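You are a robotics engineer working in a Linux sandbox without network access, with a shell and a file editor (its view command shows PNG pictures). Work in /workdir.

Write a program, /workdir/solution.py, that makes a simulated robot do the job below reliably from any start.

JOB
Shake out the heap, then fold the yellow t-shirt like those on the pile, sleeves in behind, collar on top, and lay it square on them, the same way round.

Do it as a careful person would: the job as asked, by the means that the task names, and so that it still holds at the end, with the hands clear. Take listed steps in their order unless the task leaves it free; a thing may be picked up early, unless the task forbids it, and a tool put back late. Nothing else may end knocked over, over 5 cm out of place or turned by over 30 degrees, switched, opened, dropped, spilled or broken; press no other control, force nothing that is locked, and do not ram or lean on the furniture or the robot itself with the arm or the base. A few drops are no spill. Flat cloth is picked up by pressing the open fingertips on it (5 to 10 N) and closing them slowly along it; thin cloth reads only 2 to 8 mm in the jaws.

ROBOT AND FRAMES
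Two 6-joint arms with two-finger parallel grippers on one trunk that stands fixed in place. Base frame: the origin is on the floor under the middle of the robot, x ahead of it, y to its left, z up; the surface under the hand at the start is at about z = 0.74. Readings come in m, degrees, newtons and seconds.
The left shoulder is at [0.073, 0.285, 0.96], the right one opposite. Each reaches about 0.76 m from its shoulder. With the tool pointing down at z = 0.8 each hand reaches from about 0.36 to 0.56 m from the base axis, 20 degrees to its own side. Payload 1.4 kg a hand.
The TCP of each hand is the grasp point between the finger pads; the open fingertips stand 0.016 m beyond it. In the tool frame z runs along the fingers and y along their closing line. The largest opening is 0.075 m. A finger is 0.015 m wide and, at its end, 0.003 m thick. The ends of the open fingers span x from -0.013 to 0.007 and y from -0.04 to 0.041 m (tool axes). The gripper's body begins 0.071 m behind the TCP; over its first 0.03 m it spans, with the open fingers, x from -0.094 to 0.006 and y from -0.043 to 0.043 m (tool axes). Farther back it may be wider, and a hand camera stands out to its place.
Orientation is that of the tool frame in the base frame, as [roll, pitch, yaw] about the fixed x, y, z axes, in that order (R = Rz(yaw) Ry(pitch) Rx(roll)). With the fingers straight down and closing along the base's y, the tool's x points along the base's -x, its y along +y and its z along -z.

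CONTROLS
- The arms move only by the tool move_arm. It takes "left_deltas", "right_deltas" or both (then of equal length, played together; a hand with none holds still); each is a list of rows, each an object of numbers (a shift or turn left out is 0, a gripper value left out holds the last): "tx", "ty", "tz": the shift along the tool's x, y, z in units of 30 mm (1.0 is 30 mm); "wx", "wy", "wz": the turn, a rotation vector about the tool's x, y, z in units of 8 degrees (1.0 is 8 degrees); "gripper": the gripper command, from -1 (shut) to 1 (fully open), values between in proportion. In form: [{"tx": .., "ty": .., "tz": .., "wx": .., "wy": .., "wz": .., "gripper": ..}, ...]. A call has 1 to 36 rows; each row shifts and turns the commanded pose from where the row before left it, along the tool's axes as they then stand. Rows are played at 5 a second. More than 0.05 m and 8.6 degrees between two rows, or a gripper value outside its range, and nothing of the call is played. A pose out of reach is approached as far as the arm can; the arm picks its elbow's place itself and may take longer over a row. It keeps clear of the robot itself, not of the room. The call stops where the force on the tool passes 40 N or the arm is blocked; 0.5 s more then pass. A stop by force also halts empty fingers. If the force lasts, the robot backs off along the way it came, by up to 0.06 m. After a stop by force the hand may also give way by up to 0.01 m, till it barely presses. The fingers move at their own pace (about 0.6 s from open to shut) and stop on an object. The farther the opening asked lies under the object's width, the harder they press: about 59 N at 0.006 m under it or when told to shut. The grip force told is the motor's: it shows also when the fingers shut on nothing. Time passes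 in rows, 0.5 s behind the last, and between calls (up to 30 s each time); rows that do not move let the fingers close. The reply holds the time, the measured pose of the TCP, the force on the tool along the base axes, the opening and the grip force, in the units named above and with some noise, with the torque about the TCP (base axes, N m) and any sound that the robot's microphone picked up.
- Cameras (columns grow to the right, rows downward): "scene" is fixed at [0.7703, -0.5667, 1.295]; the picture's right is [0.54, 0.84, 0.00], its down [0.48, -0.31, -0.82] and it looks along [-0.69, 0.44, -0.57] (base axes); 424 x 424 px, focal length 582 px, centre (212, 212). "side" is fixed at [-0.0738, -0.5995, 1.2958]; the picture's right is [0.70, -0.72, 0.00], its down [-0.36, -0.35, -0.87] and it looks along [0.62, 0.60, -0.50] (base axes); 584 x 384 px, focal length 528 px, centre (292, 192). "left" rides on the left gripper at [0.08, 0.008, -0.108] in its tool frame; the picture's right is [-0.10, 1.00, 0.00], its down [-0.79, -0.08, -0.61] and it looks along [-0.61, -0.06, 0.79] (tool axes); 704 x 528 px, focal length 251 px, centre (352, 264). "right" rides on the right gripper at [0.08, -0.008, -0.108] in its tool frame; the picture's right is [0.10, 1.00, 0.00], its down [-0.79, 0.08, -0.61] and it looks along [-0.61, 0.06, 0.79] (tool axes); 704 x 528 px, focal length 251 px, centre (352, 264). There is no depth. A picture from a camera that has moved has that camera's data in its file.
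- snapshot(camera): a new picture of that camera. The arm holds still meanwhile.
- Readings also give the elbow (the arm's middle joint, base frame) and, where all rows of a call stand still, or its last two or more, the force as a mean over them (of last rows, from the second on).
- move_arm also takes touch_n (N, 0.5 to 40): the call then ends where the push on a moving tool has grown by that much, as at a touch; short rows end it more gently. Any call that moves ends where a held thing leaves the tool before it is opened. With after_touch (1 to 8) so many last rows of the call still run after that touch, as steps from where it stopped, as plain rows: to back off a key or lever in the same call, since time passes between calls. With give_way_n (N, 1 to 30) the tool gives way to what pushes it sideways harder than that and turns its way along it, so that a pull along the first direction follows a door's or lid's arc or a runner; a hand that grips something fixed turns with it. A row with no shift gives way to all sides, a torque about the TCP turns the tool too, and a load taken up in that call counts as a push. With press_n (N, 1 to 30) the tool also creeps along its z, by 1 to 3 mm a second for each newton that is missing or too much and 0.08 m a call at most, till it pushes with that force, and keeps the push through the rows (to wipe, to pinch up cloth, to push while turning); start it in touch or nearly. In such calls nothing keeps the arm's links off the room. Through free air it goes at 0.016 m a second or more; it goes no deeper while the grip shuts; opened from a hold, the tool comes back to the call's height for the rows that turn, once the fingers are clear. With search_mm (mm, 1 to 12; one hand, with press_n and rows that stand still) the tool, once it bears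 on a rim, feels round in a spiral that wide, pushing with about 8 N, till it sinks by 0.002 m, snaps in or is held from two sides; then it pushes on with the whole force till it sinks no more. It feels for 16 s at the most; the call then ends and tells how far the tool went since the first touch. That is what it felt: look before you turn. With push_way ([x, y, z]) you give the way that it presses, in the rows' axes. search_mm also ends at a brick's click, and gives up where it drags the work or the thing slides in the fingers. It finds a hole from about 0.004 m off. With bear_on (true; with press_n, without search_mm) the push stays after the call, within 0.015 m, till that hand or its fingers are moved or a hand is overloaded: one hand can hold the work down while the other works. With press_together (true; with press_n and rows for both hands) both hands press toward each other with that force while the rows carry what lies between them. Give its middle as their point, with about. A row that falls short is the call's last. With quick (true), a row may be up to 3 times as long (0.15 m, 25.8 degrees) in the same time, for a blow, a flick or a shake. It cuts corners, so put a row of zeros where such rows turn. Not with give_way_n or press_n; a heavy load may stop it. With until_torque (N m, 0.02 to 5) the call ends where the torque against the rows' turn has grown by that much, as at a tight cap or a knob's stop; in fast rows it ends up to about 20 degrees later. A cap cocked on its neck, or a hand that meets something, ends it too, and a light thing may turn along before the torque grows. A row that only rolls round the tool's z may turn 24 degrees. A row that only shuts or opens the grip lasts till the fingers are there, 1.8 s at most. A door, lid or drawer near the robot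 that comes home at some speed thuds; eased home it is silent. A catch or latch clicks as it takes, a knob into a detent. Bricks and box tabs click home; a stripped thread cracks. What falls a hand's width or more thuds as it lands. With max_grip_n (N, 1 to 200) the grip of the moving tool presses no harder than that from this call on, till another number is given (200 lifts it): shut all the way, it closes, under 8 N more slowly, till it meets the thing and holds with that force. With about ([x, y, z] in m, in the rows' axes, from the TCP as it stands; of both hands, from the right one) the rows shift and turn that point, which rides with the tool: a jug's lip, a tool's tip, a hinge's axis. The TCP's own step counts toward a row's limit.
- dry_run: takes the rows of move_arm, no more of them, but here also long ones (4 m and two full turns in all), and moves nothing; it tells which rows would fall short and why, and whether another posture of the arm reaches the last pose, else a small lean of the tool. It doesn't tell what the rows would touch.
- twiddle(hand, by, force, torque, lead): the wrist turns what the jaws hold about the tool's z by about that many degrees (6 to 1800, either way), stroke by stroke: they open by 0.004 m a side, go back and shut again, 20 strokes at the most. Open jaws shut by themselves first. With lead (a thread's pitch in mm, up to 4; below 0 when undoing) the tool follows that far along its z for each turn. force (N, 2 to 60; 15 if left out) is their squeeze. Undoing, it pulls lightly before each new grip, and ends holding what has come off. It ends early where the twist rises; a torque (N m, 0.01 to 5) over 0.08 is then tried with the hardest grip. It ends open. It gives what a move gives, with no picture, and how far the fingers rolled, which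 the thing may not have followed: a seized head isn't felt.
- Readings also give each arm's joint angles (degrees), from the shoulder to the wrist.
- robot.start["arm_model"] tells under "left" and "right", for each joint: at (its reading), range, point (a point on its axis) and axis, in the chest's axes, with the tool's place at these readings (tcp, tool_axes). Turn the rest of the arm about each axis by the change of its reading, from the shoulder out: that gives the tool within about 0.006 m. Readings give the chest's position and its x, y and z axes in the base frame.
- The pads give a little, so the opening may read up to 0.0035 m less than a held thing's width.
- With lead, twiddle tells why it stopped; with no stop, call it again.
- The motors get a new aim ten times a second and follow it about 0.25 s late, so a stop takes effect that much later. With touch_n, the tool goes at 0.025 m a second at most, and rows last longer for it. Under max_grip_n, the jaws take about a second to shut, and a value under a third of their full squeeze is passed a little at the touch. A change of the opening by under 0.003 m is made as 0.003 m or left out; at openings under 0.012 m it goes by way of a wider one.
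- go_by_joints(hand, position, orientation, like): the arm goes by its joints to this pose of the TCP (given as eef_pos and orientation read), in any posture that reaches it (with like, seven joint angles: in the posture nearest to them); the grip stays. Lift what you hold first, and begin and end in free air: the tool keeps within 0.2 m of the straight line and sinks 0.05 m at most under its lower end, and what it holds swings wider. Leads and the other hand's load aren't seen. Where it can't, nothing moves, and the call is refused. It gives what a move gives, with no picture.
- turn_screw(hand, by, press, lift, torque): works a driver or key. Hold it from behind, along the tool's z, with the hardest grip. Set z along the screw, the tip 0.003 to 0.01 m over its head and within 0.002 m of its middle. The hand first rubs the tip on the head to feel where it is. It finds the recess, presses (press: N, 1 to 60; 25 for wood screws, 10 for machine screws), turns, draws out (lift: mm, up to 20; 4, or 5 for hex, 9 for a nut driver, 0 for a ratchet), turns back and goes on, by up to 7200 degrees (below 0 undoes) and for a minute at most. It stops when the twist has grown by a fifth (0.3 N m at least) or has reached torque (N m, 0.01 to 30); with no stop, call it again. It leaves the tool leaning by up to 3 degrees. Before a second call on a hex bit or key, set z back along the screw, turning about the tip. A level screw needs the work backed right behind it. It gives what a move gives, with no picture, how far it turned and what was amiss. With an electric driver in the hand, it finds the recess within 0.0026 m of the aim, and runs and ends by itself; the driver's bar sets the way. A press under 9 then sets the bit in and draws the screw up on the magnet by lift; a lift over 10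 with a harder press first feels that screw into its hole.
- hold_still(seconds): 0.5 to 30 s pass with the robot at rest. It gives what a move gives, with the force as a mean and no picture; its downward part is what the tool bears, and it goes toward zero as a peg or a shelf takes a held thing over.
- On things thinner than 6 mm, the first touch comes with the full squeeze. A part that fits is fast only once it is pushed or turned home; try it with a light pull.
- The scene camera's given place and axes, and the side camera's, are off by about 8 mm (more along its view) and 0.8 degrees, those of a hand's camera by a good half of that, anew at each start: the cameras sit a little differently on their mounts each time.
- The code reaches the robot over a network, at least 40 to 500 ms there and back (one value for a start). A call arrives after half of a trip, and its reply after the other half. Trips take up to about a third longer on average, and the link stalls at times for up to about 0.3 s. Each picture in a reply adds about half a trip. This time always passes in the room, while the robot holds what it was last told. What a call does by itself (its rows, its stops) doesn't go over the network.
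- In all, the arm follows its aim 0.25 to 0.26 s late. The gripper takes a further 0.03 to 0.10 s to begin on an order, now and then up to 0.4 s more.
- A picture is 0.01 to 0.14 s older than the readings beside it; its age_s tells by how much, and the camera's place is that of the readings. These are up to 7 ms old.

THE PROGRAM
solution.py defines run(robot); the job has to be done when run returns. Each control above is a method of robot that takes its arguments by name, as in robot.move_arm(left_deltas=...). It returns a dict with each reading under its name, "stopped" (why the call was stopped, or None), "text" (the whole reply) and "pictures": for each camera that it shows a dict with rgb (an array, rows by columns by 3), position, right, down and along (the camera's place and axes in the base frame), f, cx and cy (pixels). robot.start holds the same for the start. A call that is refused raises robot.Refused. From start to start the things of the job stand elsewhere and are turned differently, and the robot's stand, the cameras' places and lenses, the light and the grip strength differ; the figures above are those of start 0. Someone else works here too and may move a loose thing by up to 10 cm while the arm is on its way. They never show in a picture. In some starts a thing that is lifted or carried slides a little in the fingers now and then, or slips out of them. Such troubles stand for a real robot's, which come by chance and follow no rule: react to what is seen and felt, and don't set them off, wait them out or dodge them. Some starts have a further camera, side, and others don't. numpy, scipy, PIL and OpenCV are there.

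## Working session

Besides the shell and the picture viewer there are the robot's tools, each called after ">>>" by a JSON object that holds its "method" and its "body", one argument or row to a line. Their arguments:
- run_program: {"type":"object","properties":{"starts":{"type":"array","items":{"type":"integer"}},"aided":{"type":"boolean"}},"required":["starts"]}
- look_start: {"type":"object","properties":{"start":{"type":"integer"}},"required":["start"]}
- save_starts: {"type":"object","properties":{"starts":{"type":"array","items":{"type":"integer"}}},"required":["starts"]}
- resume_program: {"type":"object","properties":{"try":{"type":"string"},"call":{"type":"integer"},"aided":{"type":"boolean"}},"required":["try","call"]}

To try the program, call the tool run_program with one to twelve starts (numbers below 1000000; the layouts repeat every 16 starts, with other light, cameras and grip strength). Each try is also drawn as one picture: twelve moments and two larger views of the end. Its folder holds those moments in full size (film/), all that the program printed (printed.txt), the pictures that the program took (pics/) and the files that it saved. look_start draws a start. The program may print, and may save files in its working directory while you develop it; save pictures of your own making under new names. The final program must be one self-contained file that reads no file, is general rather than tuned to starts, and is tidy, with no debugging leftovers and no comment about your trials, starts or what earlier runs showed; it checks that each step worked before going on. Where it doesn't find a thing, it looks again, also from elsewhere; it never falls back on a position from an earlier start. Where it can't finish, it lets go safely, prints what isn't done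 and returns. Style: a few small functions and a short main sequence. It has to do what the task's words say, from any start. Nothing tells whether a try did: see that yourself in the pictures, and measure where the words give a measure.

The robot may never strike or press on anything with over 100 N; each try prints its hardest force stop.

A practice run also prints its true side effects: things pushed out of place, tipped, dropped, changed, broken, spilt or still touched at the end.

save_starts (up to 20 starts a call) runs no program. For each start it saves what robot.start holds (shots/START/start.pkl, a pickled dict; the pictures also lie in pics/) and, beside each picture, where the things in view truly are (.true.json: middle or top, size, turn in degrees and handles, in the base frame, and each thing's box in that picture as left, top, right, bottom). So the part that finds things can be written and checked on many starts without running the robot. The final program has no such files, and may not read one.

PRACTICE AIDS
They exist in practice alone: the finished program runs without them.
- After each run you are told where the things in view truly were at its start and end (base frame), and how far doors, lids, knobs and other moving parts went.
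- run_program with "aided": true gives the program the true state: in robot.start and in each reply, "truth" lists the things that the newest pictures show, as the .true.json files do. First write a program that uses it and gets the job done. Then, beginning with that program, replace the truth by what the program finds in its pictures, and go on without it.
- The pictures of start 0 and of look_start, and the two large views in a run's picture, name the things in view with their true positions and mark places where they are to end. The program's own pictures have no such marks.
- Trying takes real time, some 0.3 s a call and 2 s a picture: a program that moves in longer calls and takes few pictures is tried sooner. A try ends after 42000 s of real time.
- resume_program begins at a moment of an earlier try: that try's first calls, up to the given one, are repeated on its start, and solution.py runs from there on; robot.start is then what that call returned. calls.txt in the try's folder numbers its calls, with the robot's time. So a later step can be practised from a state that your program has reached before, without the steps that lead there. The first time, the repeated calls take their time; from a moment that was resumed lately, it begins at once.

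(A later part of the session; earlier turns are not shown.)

```bash
cd /workdir && cat src/a_head.py src/b_arm.py src/c_calib.py
```

```text
"""Shake out a crumpled t-shirt, fold it and lay it on the pile of folded ones."""
import itertools
from collections import namedtuple

import cv2
import numpy as np
from scipy.ndimage import distance_transform_edt, map_coordinates
from scipy.optimize import least_squares
from scipy.spatial import cKDTree
from scipy.spatial.transform import Rotation

cv2.setNumThreads(1)

HANDS = ("left", "right")
TABLE = 0.74
WIDE_OPEN = 0.075


# ---------------------------------------------------------------- the arms
# A pose is [x, y, z, tilt, side, roll]: the point between the fingertips, the outward tilt
# of the hand in the plane of its arm, and the angles of the last two joints.

SHOULDER = {"left": np.array([0.06, 0.3, 0.96]), "right": np.array([0.06, -0.3, 0.96])}
DOWN = np.diag([-1.0, 1.0, -1.0])
UPPER_ARM, FOREARM, FOREARM_BEND = 0.264, 0.2522, 13.76
TCP_TO_TIP, WRIST_TO_TIP = np.array([-0.003, 0.0, 0.016]), np.array([0.041, 0.0, 0.182])
JOINT_LOW = np.array([-140, -80, 35, -83, -80, -113])
JOINT_HIGH = np.array([140, 112, 165, 83, 80, 113])


def turn(axis, degrees):
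    c, s = np.cos(np.radians(degrees)), np.sin(np.radians(degrees))
    return np.array({"x": [[1, 0, 0], [0, c, -s], [0, s, c]],
                     "y": [[c, 0, s], [0, 1, 0], [-s, 0, c]],
                     "z": [[c, -s, 0], [s, c, 0], [0, 0, 1]]}[axis])


def heading(v):
    return np.degrees(np.arctan2(v[1], v[0]))


def links(q):
    """Upper arm, forearm and hand as vectors in the arm's plane, and the tool's axes."""
    wrist = turn("y", q[1] + q[2] + q[3] - 180)
    axes = wrist @ turn("x", q[4]) @ turn("z", q[5]) @ DOWN
    return (turn("y", q[1])[:, 2] * UPPER_ARM, turn("y", q[1] + q[2] - FOREARM_BEND)[:, 2] * FOREARM,
            axes @ WRIST_TO_TIP - 0.074 * wrist[:, 2], axes)


def tool_at(hand, q):
    upper, fore, rest, axes = links(q)
    plane = turn("z", q[0])
    return SHOULDER[hand] + plane @ (upper + fore + rest + [0.02, 0, 0]), plane @ axes


def sag(q):
    """How far the joints give under the arm's weight, in degrees."""
    upper, fore, rest = (v[0] for v in links(q)[:3])
    return np.array([0, 1.05 * upper + 0.67 * fore + 0.3 * rest, 0.67 * fore + 0.3 * rest, 1.6 * rest, 0, 0])


def joints_for(hand, pose):
    """Joint angles for a pose; an arm that is too short for it comes out overstretched."""
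    tilt, side, roll = pose[3:]
    rest = links([0, 0, 0, 180 - tilt, side, roll])[2]
    x, y, z = pose[:3] - SHOULDER[hand]
    out = np.sqrt(max(x * x + y * y - rest[1] ** 2, 1e-6))
    r, z = out - 0.02 - rest[0], z - rest[2]
    straight = (r * r + z * z - UPPER_ARM ** 2 - FOREARM ** 2) / (2 * UPPER_ARM * FOREARM)
    elbow = np.arccos(np.clip(straight, -1, 1)) - max(straight - 1, 0)
    q1 = heading([z, r]) - heading([UPPER_ARM + FOREARM * np.cos(elbow), FOREARM * np.sin(elbow)])
    q2 = np.degrees(elbow) + FOREARM_BEND
    return np.array([heading([x, y]) - heading([out, rest[1]]), q1, q2, 180 - tilt - q1 - q2, side, roll])


def pose_of(hand, position, axes):
    plane = turn("z", -heading(position - axes @ WRIST_TO_TIP - SHOULDER[hand])) @ axes
    tilt, side = heading([-plane[2, 2], plane[0, 2]]), np.degrees(np.arcsin(plane[1, 2]))
    roll = heading(((turn("y", -tilt) @ turn("x", side)).T @ plane @ DOWN)[:, 0])
    return np.array([*position, tilt, side, roll])


def in_reach(hand, pose):
    q = joints_for(hand, pose)
    return bool(np.all((q > JOINT_LOW) & (q < JOINT_HIGH)))


def within_reach(hand, pose):
    """The pose, with the hand tilted just as far as the arm needs."""
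    tilted = (pose + np.array([0, 0, 0, more, 0, 0]) for more in sorted(range(-30, 50), key=abs))
    return next((one for one in tilted if in_reach(hand, one)), np.array(pose, float))


View = namedtuple("View", "rgb place axes f centre")


class Interrupted(Exception):
    """A move was stopped, or a step did not have its effect."""


class Empty(Interrupted):
    """The cloth is not in the fingers."""


class Rig:
    """The robot, moved and read in true coordinates."""

    def __init__(self, robot):
        self.robot, self.reading = robot, robot.start
        self.errors = {hand: np.zeros(12) for hand in HANDS}   # joint zeros, camera shift, camera turn
        self.opening = dict.fromkeys(HANDS, WIDE_OPEN)
        self.mount, self.adrift = {}, False
        self.take_over()

    def read_tool(self, hand):
        axes = Rotation.from_euler("xyz", self.reading[hand + "_orientation"], degrees=True).as_matrix()
        return self.reading[hand + "_eef_pos"] + axes @ TCP_TO_TIP, axes

    def read_joints(self, hand):
        return joints_for(hand, pose_of(hand, *self.read_tool(hand)))

    def true_tool(self, hand):
        q = self.read_joints(hand)
        return tool_at(hand, q + sag(q) + self.errors[hand][:6])

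    def width(self, hand):
        return self.reading[hand + "_gripper_width"]

    def take_over(self):
        """Go on from where the hands have got to."""
        self.command = {hand: self.read_tool(hand) for hand in HANDS}
        self.pose = {hand: pose_of(hand, *self.true_tool(hand)) for hand in HANDS}

    def anchor(self):
        """A stop leaves the commanded poses in doubt; set them to those that are read."""
        self.wait(0.5)
        self.take_over()
        self.adrift = False
        for hand in HANDS:
            try:
                self.robot.go_by_joints(hand=hand, position=self.reading[hand + "_eef_pos"], like=self.reading[hand + "_joint angles"],
                                        orientation=self.reading[hand + "_orientation"])
            except self.robot.Refused as refusal:
                LOG(self, 'anchor refused', refusal)
                self.adrift = True

    def interrupt(self, reason):
        self.anchor()
        raise Interrupted(reason)

    def as_read(self, hand, q):
        return q - sag(q) - self.errors[hand][:6]

    def command_for(self, hand, pose):
        return tool_at(hand, self.as_read(hand, joints_for(hand, within_reach(hand, pose))))

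    def rows_to(self, step, quick):
        """Rows for one step, for both hands, as many as its speed and the robot's limits ask for."""
        goal = {hand: within_reach(hand, step[hand]) if hand in step else self.pose[hand] for hand in HANDS}
        opening = {hand: step.get(hand + "_opening", self.opening[hand]) for hand in HANDS}
        farthest = max(np.linalg.norm(goal[hand][:3] - self.pose[hand][:3]) for hand in HANDS)
        least = max(step.get("rows", 1), int(np.ceil(farthest / (0.2 * step.get("speed", 0.7 if quick else 0.24)))))
        for count in range(least, least + 40):
            rows, ends, fits = {hand: [] for hand in HANDS}, dict(self.command), True
            for hand, part in itertools.product(HANDS, np.arange(1, count + 1) / count):
                here, axes = ends[hand]
                if hand in step:
                    ends[hand] = self.command_for(hand, self.pose[hand] + part * (goal[hand] - self.pose[hand]))
                shift = (axes.T @ (ends[hand][0] - ends[hand][1] @ TCP_TO_TIP - here) + TCP_TO_TIP) / 0.03
                spin = Rotation.from_matrix(axes.T @ ends[hand][1]).as_rotvec(degrees=True) / 8
                grip = (self.opening[hand] + part * (opening[hand] - self.opening[hand])) / 0.0375 - 1
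                if "rows" not in step:
                    grip = opening[hand] / 0.0375 - 1
                fits &= max(np.linalg.norm(shift) / 1.65, np.linalg.norm(spin) / 1.06) < (3 if quick else 1)
                rows[hand].append(dict(zip(("tx", "ty", "tz", "wx", "wy", "wz", "gripper"),
                                           map(float, [*shift, *spin, np.clip(grip, -1, 1)]))))
            if fits:
                self.command, self.pose, self.opening = ends, goal, opening
                return rows
        raise Interrupted("no smooth way to that pose")

    def move(self, *steps, quick=False):
        """Play steps such as dict(left=pose, right_opening=0.04, speed=0.1) one after the other."""
        if self.adrift:
            self.anchor()
        parts = [self.rows_to(step, quick) for step in steps]
        rows = {hand: sum((part[hand] for part in parts), []) for hand in HANDS}
        for first in range(0, len(rows["left"]), 36):
            self.reading = self.robot.move_arm(**{hand + "_deltas": rows[hand][first:first + 36] for hand in HANDS},
                                               **({"quick": True} if quick else {}))
            short = [line for line in self.reading["text"].splitlines() if "out of reach" in line]
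            if self.reading["stopped"] or short:
                self.interrupt(self.reading["stopped"] or short[0])
        if max(np.linalg.norm(self.read_tool(hand)[0] - self.command[hand][0]) for hand in HANDS) > 0.045:
            self.interrupt("a hand did not get to its place")

    def wait(self, seconds):
        self.reading = self.robot.hold_still(seconds=seconds)

    def snapshot(self, hand):
        """A picture with the joint angles and the camera's nominal place on the hand."""
        picture = self.robot.snapshot(camera=hand)["pictures"][hand]
        position, axes = self.read_tool(hand)
        if hand not in self.mount:
            camera = np.stack([picture[key] for key in ("right", "down", "along")], 1)
            self.mount[hand] = axes.T @ (picture["position"] - position), Rotation.from_matrix(axes.T @ camera).as_matrix()
        return hand, self.read_joints(hand), picture

    def camera(self, hand, q, errors):
        position, axes = tool_at(hand, q + sag(q) + errors[:6])
        place, camera = self.mount[hand]
        return (position + axes @ (place + errors[6:9]),
                axes @ Rotation.from_rotvec(errors[9:], degrees=True).as_matrix() @ camera)

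    def view(self, shot):
        hand, q, picture = shot
        return View(picture["rgb"], *self.camera(hand, q, self.errors[hand]), picture["f"],
                    np.array([picture["cx"], picture["cy"]]) - 0.5)

    def see(self, hand):
        return self.view(self.snapshot(hand))


# ---------------------------------------------------------------- self-calibration

ERROR_SPREAD = np.array([1.5, 0.4, 0.4, 2, 2, 2.5] + [0.004] * 3 + [0.3] * 3)
GRIPPER_OUTLINE = np.array([[-0.33, -0.24], [-0.9, 0.3], [-0.62, 0.8], [-0.5, 1.1], [0.5, 1.1], [0.62, 0.8],
                            [0.9, 0.3], [0.33, -0.24], [0.13, -0.2], [0.13, 0.25], [-0.13, 0.25], [-0.13, -0.2]])


def gripper_mask(view):
    """The part of a hand camera's picture that its own open gripper may cover."""
    mask = np.zeros(view.rgb.shape[:2], np.uint8)
    return cv2.fillPoly(mask, [np.int32(GRIPPER_OUTLINE * view.f + view.centre)], 1) > 0


def landmarks(view):
    grey = cv2.cvtColor(view.rgb, cv2.COLOR_RGB2GRAY)
    sift = cv2.SIFT_create(1200, contrastThreshold=0.02, enable_precise_upscale=True)
    points, looks = sift.detectAndCompute(grey, np.uint8(~gripper_mask(view)))
    if len(points) < 2:
        return np.zeros((2, 2)), np.zeros((2, 128), np.float32)
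    return (np.array([p.pt for p in points]) - view.centre) / view.f, np.sqrt(looks / looks.sum(1, keepdims=True))


def shared_rays(a, b, most=60):
    """Rays to the landmarks that two pictures share."""
    distance = np.sqrt(np.maximum(2 - 2 * a[1] @ b[1].T, 0))
    best, nearest = distance.argmin(1), np.partition(distance, 1, axis=1)
    sure = (nearest[:, 0] < 0.75 * nearest[:, 1]) & (distance.argmin(0)[best] == np.arange(len(best)))
    pairs = np.hstack([a[0][sure], b[0][best[sure]]])
    if len(pairs) < 15:
        return pairs[:0]
    fitting = cv2.findEssentialMat(pairs[:, :2].copy(), pairs[:, 2:].copy(), np.eye(3), cv2.RANSAC, 0.999, 0.004)[1]
    if fitting is None or fitting.sum() < 12:
        return pairs[:0]
    return np.random.default_rng(0).permutation(pairs[fitting.ravel() > 0])[:most]


def fit_errors(rig, shots):
    """Find the joint zeros and camera mounts under which the rays of all pictures meet."""
    marks = [landmarks(rig.view(shot)) for shot in shots]
    found = [(i, j, shared_rays(marks[i], marks[j])) for i, j in itertools.combinations(range(len(shots)), 2)]
    first, second = (np.concatenate([np.full(len(f[2]), f[k]) for f in found]) for k in (0, 1))
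    pairs = np.vstack([f[2] for f in found])
    rays = [np.c_[pairs[:, k:k + 2], np.ones(len(pairs))] for k in (0, 2)]

    def misses(x, scale):
        errors = dict(zip(HANDS, x.reshape(2, 12) * ERROR_SPREAD))
        places, axes = map(np.array, zip(*(rig.camera(hand, q, errors[hand]) for hand, q, _ in shots)))
        a, b = np.einsum("nij,nj->ni", axes[first], rays[0]), np.einsum("nij,nj->ni", axes[second], rays[1])
        base = places[second] - places[first]
        across_a, across_b = np.cross(base, a), np.cross(base, b)
        miss = (across_a * b).sum(1) / np.sqrt((across_a ** 2 + across_b ** 2).sum(1)) / scale
        return np.r_[0.3 * miss / np.sqrt(1 + miss ** 2 / 4), x]

    x = np.zeros(24)
    for scale in (0.03, 0.008, 0.002):
        x = least_squares(misses, x, args=(scale,), max_nfev=8).x
    rig.errors = dict(zip(HANDS, x.reshape(2, 12) * ERROR_SPREAD))
    return int(np.sum(np.abs(misses(x, 0.002)[:-24]) < 0.4))


SURVEY = [([0.31, 0.30, 1.19, 55, 0, -30], [0.31, -0.30, 1.19, 55, 0, 0]),
          ([0.44, 0.02, 0.955, 15, 0, 50], [0.42, -0.42, 0.955, 10, 0, 55]),
          ([0.27, -0.05, 0.915, 20, -15, 70], [0.27, -0.50, 0.915, 20, -15, 60]),
          ([0.43, 0.11, 1.14, 40, -25, 20], [0.43, -0.275, 1.14, 40, -25, 20]),
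          ([0.28, 0.225, 0.905, 10, 20, -30], [0.29, -0.165, 0.925, 10, 20, -30]),
          ([0.475, 0.25, 0.905, 25, 15, -55], [0.475, -0.145, 0.945, 30, 15, -55]),
          ([0.27, 0.06, 1.135, 27, 11, -110], [0.30, -0.425, 1.115, 22, 26, -110])]


def calibrate(rig):
    shots = [rig.snapshot(hand) for hand in HANDS]
    for poses in SURVEY:
        rig.move(dict(zip(HANDS, poses)))
        shots += [rig.snapshot(hand) for hand in HANDS]
    agreeing = fit_errors(rig, shots)
    for hand in HANDS:
        rig.pose[hand] = pose_of(hand, *rig.true_tool(hand))
    return agreeing
```

```bash
cd /workdir && cat src/d_see.py src/e_scene.py
```

```text
# ---------------------------------------------------------------- seeing
# Places on the table are complex numbers x + iy. Pictures are redrawn as maps of the table top,
# whose rows run along x and whose columns run along y.

CELL, MAP_CORNER, MAP_SHAPE = 0.002, -0.8j, (400, 620)
MAP = MAP_CORNER + CELL * (np.arange(MAP_SHAPE[0])[:, None] + 1j * np.arange(MAP_SHAPE[1]))


def towards(degrees):
    return np.exp(1j * np.radians(degrees))


def read_map(values, places):
    cells = (np.asarray(places) - MAP_CORNER) / CELL
    return map_coordinates(values, [cells.real, cells.imag], np.float32, order=1, mode="nearest")


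def disc(diameter):
    return cv2.getStructuringElement(cv2.MORPH_ELLIPSE, (2 * round(diameter / CELL / 2) + 1,) * 2)


def largest_patch(mask):
    count, labels, stats, _ = cv2.connectedComponentsWithStats(np.uint8(mask), connectivity=4)
    return labels == 1 + stats[1:, cv2.CC_STAT_AREA].argmax() if count > 1 else np.zeros(mask.shape, bool)


def yellow(rgb):
    hue, saturation, value = cv2.split(cv2.cvtColor(cv2.GaussianBlur(rgb, (3, 3), 0), cv2.COLOR_RGB2HSV))
    return (hue >= 11) & (hue <= 29) & (saturation > 135) & (value > 25)


def pink(rgb):
    red, green, blue = cv2.split(np.log(cv2.GaussianBlur(np.float32(rgb), (3, 3), 0) + 8))
    return (red - green > 0.2) & (red + blue - 2 * green > 0.3) & (red > 4)


def table_map(view, height=TABLE + 0.003):
    """The picture as seen from above at this height, and where the table is really in sight."""
    seen = np.float32((np.dstack([MAP.real, MAP.imag, np.full(MAP_SHAPE, height)]) - view.place) @ view.axes)
    pixels = np.float32(view.f * seen[..., :2] / np.maximum(seen[..., 2:], 1e-3) + view.centre)
    free = np.uint8(~gripper_mask(view) | (view.rgb.max(2) > 110) | yellow(view.rgb) | pink(view.rgb))
    free = cv2.erode(free, np.ones((5, 5)))
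    return cv2.remap(view.rgb, pixels, None, cv2.INTER_LINEAR), cv2.remap(free, pixels, None, cv2.INTER_NEAREST) > 0


def mosaic(maps):
    """One map out of several, each filling the gaps of those before it."""
    whole = np.zeros(MAP_SHAPE + (3,), np.uint8)
    for rgb, seen in maps[::-1]:
        whole[seen] = rgb[seen]
    return whole


def bare_table(rgb, seen):
    """The plain, pale ground round the shirt, with the shirt's own place."""
    light = np.log(cv2.GaussianBlur(np.float32(rgb), (0, 0), 1.2) + 8)
    even = cv2.morphologyEx(light, cv2.MORPH_GRADIENT, np.ones((5, 5))).max(2) < 0.12
    plain = cv2.morphologyEx(np.uint8(seen & even & (np.ptp(light, axis=2) < 0.4) & (rgb.max(2) > 90)),
                             cv2.MORPH_OPEN, disc(0.05))
    return largest_patch(plain | cv2.dilate(np.uint8(largest_patch(yellow(rgb) & seen)), disc(0.05)))


def trace(corners, step=0.004):
    """Evenly spaced points along a line that runs anticlockwise, over their outward normals."""
    length = np.r_[0, np.cumsum(abs(np.diff(corners)))]
    along = np.arange(step / 2, length[-1], step)
    ahead = np.interp(along + step, length, corners) - np.interp(along - step, length, corners)
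    return np.array([np.interp(along, length, corners), -1j * ahead / np.maximum(abs(ahead), 1e-9)])


def outline(mask):
    contours = cv2.findContours(np.uint8(mask), cv2.RETR_EXTERNAL, cv2.CHAIN_APPROX_NONE)[0]
    columns, rows = max(contours, key=len)[:, 0].T
    corners = np.convolve(np.pad(MAP[rows, columns], (2, 3), "wrap"), np.ones(5) / 5, "valid")
    points, normals = trace(corners, 0.003)
    return np.array([points + normals * CELL / 2, normals])


class Fit(namedtuple("Fit", "origin way share")):
    """Where a pattern lies and points, and what share of it was found there."""

    def at(self, points):
        return self.origin + self.way * points

    def own(self, places):
        return (places - self.origin) / self.way


def match(edge, pattern, headings=(-180, 180)):
    """Lay a pattern, or a part of one, on an outline so that as much of it as possible coincides."""
    def spread(points, normals):
        return np.c_[points.real, points.imag, 0.012 * normals.real, 0.012 * normals.imag]

    def guess(way):
        i, j = np.nonzero((edge[1, ::2, None] * np.conj(way * pattern[1, ::2])).real > 0.92)
        votes = edge[0, ::2][i] - way * pattern[0, ::2][j]
        low = edge[0].mean() - 0.6 - 0.6j
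        tally = np.histogram2d((votes - low).real, (votes - low).imag, 200, [[0, 1.2]] * 2)[0]
        tally = cv2.GaussianBlur(tally, (0, 0), 1.0)
        return Fit(low + 0.006 * (complex(*np.unravel_index(tally.argmax(), tally.shape)) + 0.5 + 0.5j), way, tally.max())

    def refine(fit):
        for scale in np.geomspace(0.015, 0.005, 8):
            points = fit.at(pattern[0])
            distance, nearest = tree.query(spread(points, fit.way * pattern[1]))
            goals, normals = edge[:, nearest]
            weight, middle = 1 / (1 + (distance / scale) ** 2), points.mean()
            terms = (np.array([1 + 0 * points, 1j + 0 * points, 1j * (points - middle), goals - points]) * normals.conj()).real
            x, y, spin = np.linalg.lstsq((terms[:3] * weight).T, terms[3] * weight, rcond=0.003)[0]
            fit = Fit(middle + (fit.origin - middle) * np.exp(1j * spin) + x + 1j * y, fit.way * np.exp(1j * spin),
                      np.mean(1 / (1 + (distance / 0.01) ** 4)))
        return fit

    tree = cKDTree(spread(*edge))
    guesses = sorted(map(guess, towards(np.arange(*headings, 6))), key=lambda fit: -fit.share)
    return max(map(refine, guesses[:10]), key=lambda fit: fit.share)


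# ---------------------------------------------------------------- the shirt's pattern
# From between the collar's tips; real parts point away from the hem, imaginary parts to the left.

NECK, SHOULDER_END, SLEEVE_END = -0.017 + 0.066j, -0.046 + 0.137j, -0.109 + 0.246j
CUFF_END, ARMPIT, HEM_END = -0.194 + 0.198j, -0.18 + 0.163j, -0.42 + 0.155j
COLLAR = [NECK.conjugate(), -0.052j, -0.009 - 0.03j, -0.011, -0.009 + 0.03j, 0.052j, NECK]
SLEEVE = [SHOULDER_END, SLEEVE_END, CUFF_END, ARMPIT]


def mirrored(corners):
    return list(np.conj(corners[::-1]))


def both_sides(side):
    return trace(mirrored(side) + COLLAR + side + [np.conj(side[-1])])


HALF_LENGTH, HALF_WIDTH = 0.215, 0.084
FLANK = [-0.21 + 0.16j, -0.38 + 0.155j]
FLAT = np.hstack([trace([SHOULDER_END.conjugate()] + COLLAR + [SHOULDER_END]), trace(FLANK), trace(mirrored(FLANK))])
LEFT_TOP = trace(COLLAR + SLEEVE)
RIGHT_TOP = trace(mirrored(SLEEVE) + COLLAR)
HEM = trace([HEM_END + 0.12 + 0.004j, HEM_END, HEM_END.conjugate(), HEM_END.conjugate() + 0.12 - 0.004j])
STRIP = both_sides([-0.027 + 1j * HALF_WIDTH, -0.42 + 0.08j])
FOLDED = both_sides([-0.022 + 0.087j, -0.208 + 0.085j, -0.215 + 0.05j])


def stray(edge, fit, pattern):
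    """The greatest distance between an outline and a pattern laid on it."""
    distances = abs(edge[0][:, None] - fit.at(pattern[0]))
    return max(distances.min(0).max(), distances.min(1).max())


def neckline(rgb, shirt):
    """The deep round seam that only the collar's front has: how dark it shows, and its centre."""
    light = np.log(cv2.GaussianBlur(np.float32(rgb[..., :2]).sum(2), (0, 0), 0.6) + 8)
    light[~yellow(rgb)] = np.nan
    centres = shirt.at(np.arange(-0.03, 0.026, 0.0015)[:, None] + 1j * np.arange(-0.036, 0.037, 0.0015)).ravel()
    arcs = -shirt.way * np.arange(0.035, 0.066, 0.0025)[:, None] * towards(np.linspace(-60, 60, 48))
    rings = read_map(light, centres[:, None, None] + arcs)
    darker = np.nan_to_num((rings[:, :-4] + rings[:, 4:]) / 2 - rings[:, 2:-2])
    all_along = np.sort(darker.reshape(len(centres), -1, 6, 8).mean(3))[..., 1].max(1)
    return all_along.max(), centres[all_along.argmax()]


# ---------------------------------------------------------------- the table and what is on it

PILE_TOP = TABLE + 0.042
OVER_PILE = {"left": [0.27, 0.06, 1.135, 27, 11, -110], "right": [0.30, -0.425, 1.115, 22, 26, -110]}
OVER_SHIRT = [0.38, -0.04, 1.115, 28, -30, 105]
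PARKED = {"left": np.array([0.3, 0.33, 1.05, 15, 0, 0]), "right": np.array([0.26, -0.55, 1.05, 15, 0, 0])}


def flat(position):
    return complex(*position[:2])


def unit(way):
    return way / abs(way)


def area(mask):
    return mask.sum() * CELL ** 2


def distance_to(mask):
    """Distance to a region of the map; below zero within it."""
    return CELL * (distance_transform_edt(~mask) - distance_transform_edt(mask))


class Scene:
    """What the hand cameras have shown of the table."""

    def __init__(self):
        self.bare, self.pile, self.obstacles = np.zeros(MAP_SHAPE, bool), None, []

    def look(self, rig):
        """Find the shirt and the pile, from other places too if need be."""
        for shift in ([0, 0], [0.05, 0.06], [0.03, -0.06]):
            aside = np.r_[shift, 0, 0, 0, 0]
            rig.move(*travel(rig, self, {hand: OVER_PILE[hand] + aside for hand in HANDS}, WIDE_OPEN))
            over_pile, right = rig.see("left"), rig.see("right")
            rig.move({"left": OVER_SHIRT + aside})
            if self.find([right, rig.see("left"), over_pile]):
                return self.map_free_room()
        raise Interrupted("the yellow t-shirt or the pile is not in sight")

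    def find(self, views):
        self.views, self.maps = views, [table_map(view) for view in views]
        self.seen_by = {"right": largest_patch(yellow(mosaic(self.maps))),
                        "left": largest_patch(yellow(mosaic(self.maps[1:] + self.maps[:1])))}
        self.shirt = self.seen_by["left"] & self.seen_by["right"]
        top = largest_patch(pink(self.at_height(PILE_TOP - 0.007)))
        if area(top) > 0.028:
            self.pile = match(outline(top), FOLDED)
        return self.pile is not None and area(self.shirt) > 0.005

    def at_height(self, height):
        return mosaic([table_map(view, height) for view in self.views[::-1]])

    def map_free_room(self):
        self.bare |= np.any([bare_table(*one) for one in self.maps], 0)
        beside = self.pile.own(MAP) + HALF_LENGTH / 2
        self.to_pile = distance_to((abs(beside.real) < 0.115) & (abs(beside.imag) < 0.1))
        in_the_way = (cv2.morphologyEx(np.uint8(~self.bare), cv2.MORPH_OPEN, disc(0.02)) > 0) & (self.to_pile > 0.05)
        self.to_things = distance_to(in_the_way & (MAP.real > 0.3) & (MAP.imag < 0.25))
        to_edge = distance_to(in_the_way & (MAP.real <= 0.3))
        self.crowding = np.max([0 * to_edge, 0.015 - self.to_things, 0.4 * (0.01 - to_edge), 0.4 * (0.015 - self.to_pile)], 0)
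        self.obstacles = [(self.to_pile, PILE_TOP, 0), (self.to_things, 1.0, 0.25)]

    def collar(self, shirt):
        """The place between the collar's tips, or None unless the collar shows its front."""
        darkness, centres = map(np.array, zip(*(neckline(rgb, shirt) for rgb, _ in self.maps)))
        LOG(RIG[0], 'neckline', darkness)
        if darkness.mean() > 0.037:
            below = centres[darkness > 0.037].mean() - 0.045 * shirt.way
            return self.edge_from("right", below, shirt.way) + 0.011 * shirt.way

    def edge_from(self, hand, inside, way):
        """Where a line from within the shirt leaves it, as this hand's camera sees it."""
        line = inside + way * np.arange(0, 0.3, 0.001)
        return line[np.argmax(read_map(np.float32(self.seen_by[hand]), line) < 0.5)]

    def on_cloth(self, place):
        inner = MAP[cv2.erode(np.uint8(self.shirt), disc(0.02)) > 0]
        return inner[abs(inner - place).argmin()]

    def awkward(self, hand, places):
        """By how much places on the table lie too near or too far for a pinch of this hand."""
        away = abs(places - flat(SHOULDER[hand]))
        return np.max([0 * away, away - 0.605, 0.17 - away, 2 * (0.22 - places.real),
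                       2 * (0.04 - read_map(self.to_pile, places)), 0.04 - read_map(self.to_things, places)], 0)

    def best_place(self, shape, aim, touched, far):
        """Where a shape lies free, with its touched places handy and its far place within the left hand's reach."""
        origins = (np.arange(0.19, 0.355, 0.01)[:, None] + 1j * np.arange(-0.5, 0, 0.01)).reshape(-1, 1, 1)
        turns = np.arange(-30, 31, 5)[:, None]

        def at(points):
            return origins + towards(aim + turns) * np.atleast_1d(points)

        rim = trace(np.r_[shape, shape[0]], 0.06)[0]
        excess = [read_map(self.crowding, at(np.r_[rim, (rim[::2] + rim.mean()) / 2, rim.mean()])),
                  np.maximum(abs(at(far) - flat(SHOULDER["left"])) - 0.7, 0), 2 * np.maximum(0.22 - at(far).real, 0),
                  *(self.awkward(hand, at(touched[hand])) for hand in HANDS)]
        cost = sum((part ** 2).sum(2) for part in excess)
        cost += (0.0005 * turns.T) ** 2 + (0.05 * abs(origins[:, 0] - 0.22 + 0.2j)) ** 2
        i, j = np.unravel_index(cost.argmin(), cost.shape)
        return Fit(origins[i, 0, 0], towards(aim + turns[j, 0]), cost.min())


# ---------------------------------------------------------------- postures
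# Each arm is covered with balls (x, y, z, radius) in the axes of its upper arm, forearm, wrist and tool.

BALLS = [np.array(part) for part in (
    [[0, 0, 0.1, 0.06], [0, 0, 0.167, 0.057], [0, 0, 0.231, 0.07]],
    [[-0.06, 0, 0.033, 0.104], [0, 0, 0.14, 0.056], [-0.007, 0, 0.206, 0.058], [0.006, 0, 0.252, 0.063]],
    [[0.066, 0, -0.076, 0.047]],
    [[-0.012, 0, -0.025, 0.034], [-0.002, 0.03, -0.07, 0.019], [-0.002, -0.03, -0.07, 0.019], [-0.077, 0.024, -0.082, 0.026],
     [-0.077, -0.024, -0.082, 0.026], [-0.055, 0, -0.17, 0.042], [0.09, 0, -0.138, 0.019], [0.027, 0, -0.143, 0.021]])]
RADII = np.vstack(BALLS)[:, 3]
OF_HAND, BEHIND_FINGERS = slice(8, None), slice(9, None)


def balls(hand, q):
    upper, fore, rest, axes = links(q)
    frames = [(0, turn("y", q[1])), (upper, turn("y", q[1] + q[2] - FOREARM_BEND)),
              (upper + fore, turn("y", q[1] + q[2] + q[3] - 180)), (upper + fore + rest, axes)]
    centres = np.vstack([origin + part[:, :3] @ frame.T for part, (origin, frame) in zip(BALLS, frames)])
    return SHOULDER[hand] + (centres + [0.02, 0, 0]) @ turn("z", q[0]).T


def from_trunk(x, y, z):
    """Distance from the beam that carries the arms, and from their two posts."""
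    ahead, above = x - 0.159, abs(z - 0.83) - 0.027
    beam = np.linalg.norm(np.maximum([ahead, abs(y) - 0.44, above], 0), axis=0) + np.minimum(np.maximum(ahead, above), 0) * (abs(y) < 0.44)
    return np.minimum(beam, np.linalg.norm([x - 0.054, abs(y) - 0.3, np.maximum(z - 0.977, 0)], axis=0) - 0.06)


def strain(rig, scene, joints):
    """By how much the arms go beyond their ranges, into each other and into the things around, in metres."""
    left, right = (balls(hand, rig.as_read(hand, joints[hand])) for hand in HANDS)
    between = np.linalg.norm(left[:, None] - right, axis=2) - RADII[:, None] - RADII
    trunk = from_trunk(*np.vstack([left[OF_HAND], right[OF_HAND]]).T) - np.tile(RADII[OF_HAND], 2)
    tight = np.r_[-0.008 - between.ravel(), 0.025 - trunk]
    x, y, z = np.vstack([balls(hand, joints[hand])[BEHIND_FINGERS] for hand in HANDS]).T
    things = [np.maximum(read_map(distance, x + 1j * y) + slope * (z - TABLE), z - top)
              for distance, top, slope in scene.obstacles]
    room = np.min(things + [z - TABLE - 0.01], 0) - np.tile(RADII[BEHIND_FINGERS], 2)
    beyond = [0.002 * (np.maximum(JOINT_LOW - q, q - JOINT_HIGH) + 1.5) for q in joints.values()]
    return np.maximum(0, np.concatenate([np.maximum(tight, 0.08 * (tight + 0.02)), 0.002 - room, *beyond]))


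def pointing(closing, lean=0):
    """Axes of a hand that closes along one way and leans from the vertical by a vector in degrees."""
    leaning = Rotation.from_rotvec([np.imag(lean), -np.real(lean), 0], degrees=True).as_matrix()
    return leaning @ turn("z", np.angle(closing, deg=True) - 90) @ DOWN


def postures(rig, scene, places, height, wanted, before=None):
    """Poses with the fingertips at these places and as near the wanted axes as the arms and the room allow.

    They follow on from the poses before; without those, they are for a pinch, with both fingertips level.
    """
    tips = {hand: np.array([place.real, place.imag, z]) for (hand, place), z in zip(places.items(), np.broadcast_to(height, len(places)))}
    first = np.array([(before[hand] if before else within_reach(hand, pose_of(hand, tips[hand], wanted[hand])))[3:]
                      for hand in tips])

    def poses(change):
        return {hand: np.r_[tips[hand], angles] for hand, angles in zip(tips, first + change.reshape(-1, 3))}

    def misses(change):
        joints = {hand: joints_for(hand, pose) for hand, pose in {**rig.pose, **poses(change)}.items()}
        axes = np.array([tool_at(hand, joints[hand])[1] for hand in tips])
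        return np.r_[300 * strain(rig, scene, joints), 30 * (not before) * axes[:, 2, 1],
                     (axes - [wanted[hand] for hand in tips]).ravel(), 0.008 * change]

    tried = []
    for tilt in (0, 25, -20):
        tried.append(least_squares(misses, np.tile([tilt, 0.0, 0.0], len(tips)), x_scale=15.0, max_nfev=30, xtol=1e-3, ftol=1e-3))
        found = min(tried, key=lambda one: one.cost)
        if np.abs(found.fun[:-12 * len(tips)]).max() < 1.5:
            break
    else:
        LOG(rig, 'strained', bool(before), np.round(list(places.values()), 3), np.round(height, 3), np.abs(found.fun).argmax(), np.abs(found.fun).max().round(1), found.x)
        if not before and np.abs(found.fun[:-12 * len(tips)]).max() > 3:
            raise Interrupted("out of reach")
    return poses(found.x)


def travel(rig, scene, goal, opening):
    """Steps that take empty hands to these poses: both at once, or one first if that keeps them clearer."""
    def tightness(route):
        worst, here = 0, rig.pose
        for stop in route:
            there = {**here, **stop}
            for part in np.linspace(0.1, 1, 10):
                poses = {hand: within_reach(hand, here[hand] + part * (there[hand] - here[hand])) for hand in HANDS}
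                worst = max(worst, strain(rig, scene, {hand: joints_for(hand, poses[hand]) for hand in HANDS}).max())
            here = there
        return worst + 0.005 * len(route)

    routes = [[goal]] + [[{hand: poses[hand]}, goal] for poses in (goal, PARKED) for hand in goal]
    first, *rest = min(routes, key=tightness)
    return [{**first, **{hand + "_opening": opening for hand in goal}}, *rest]
```

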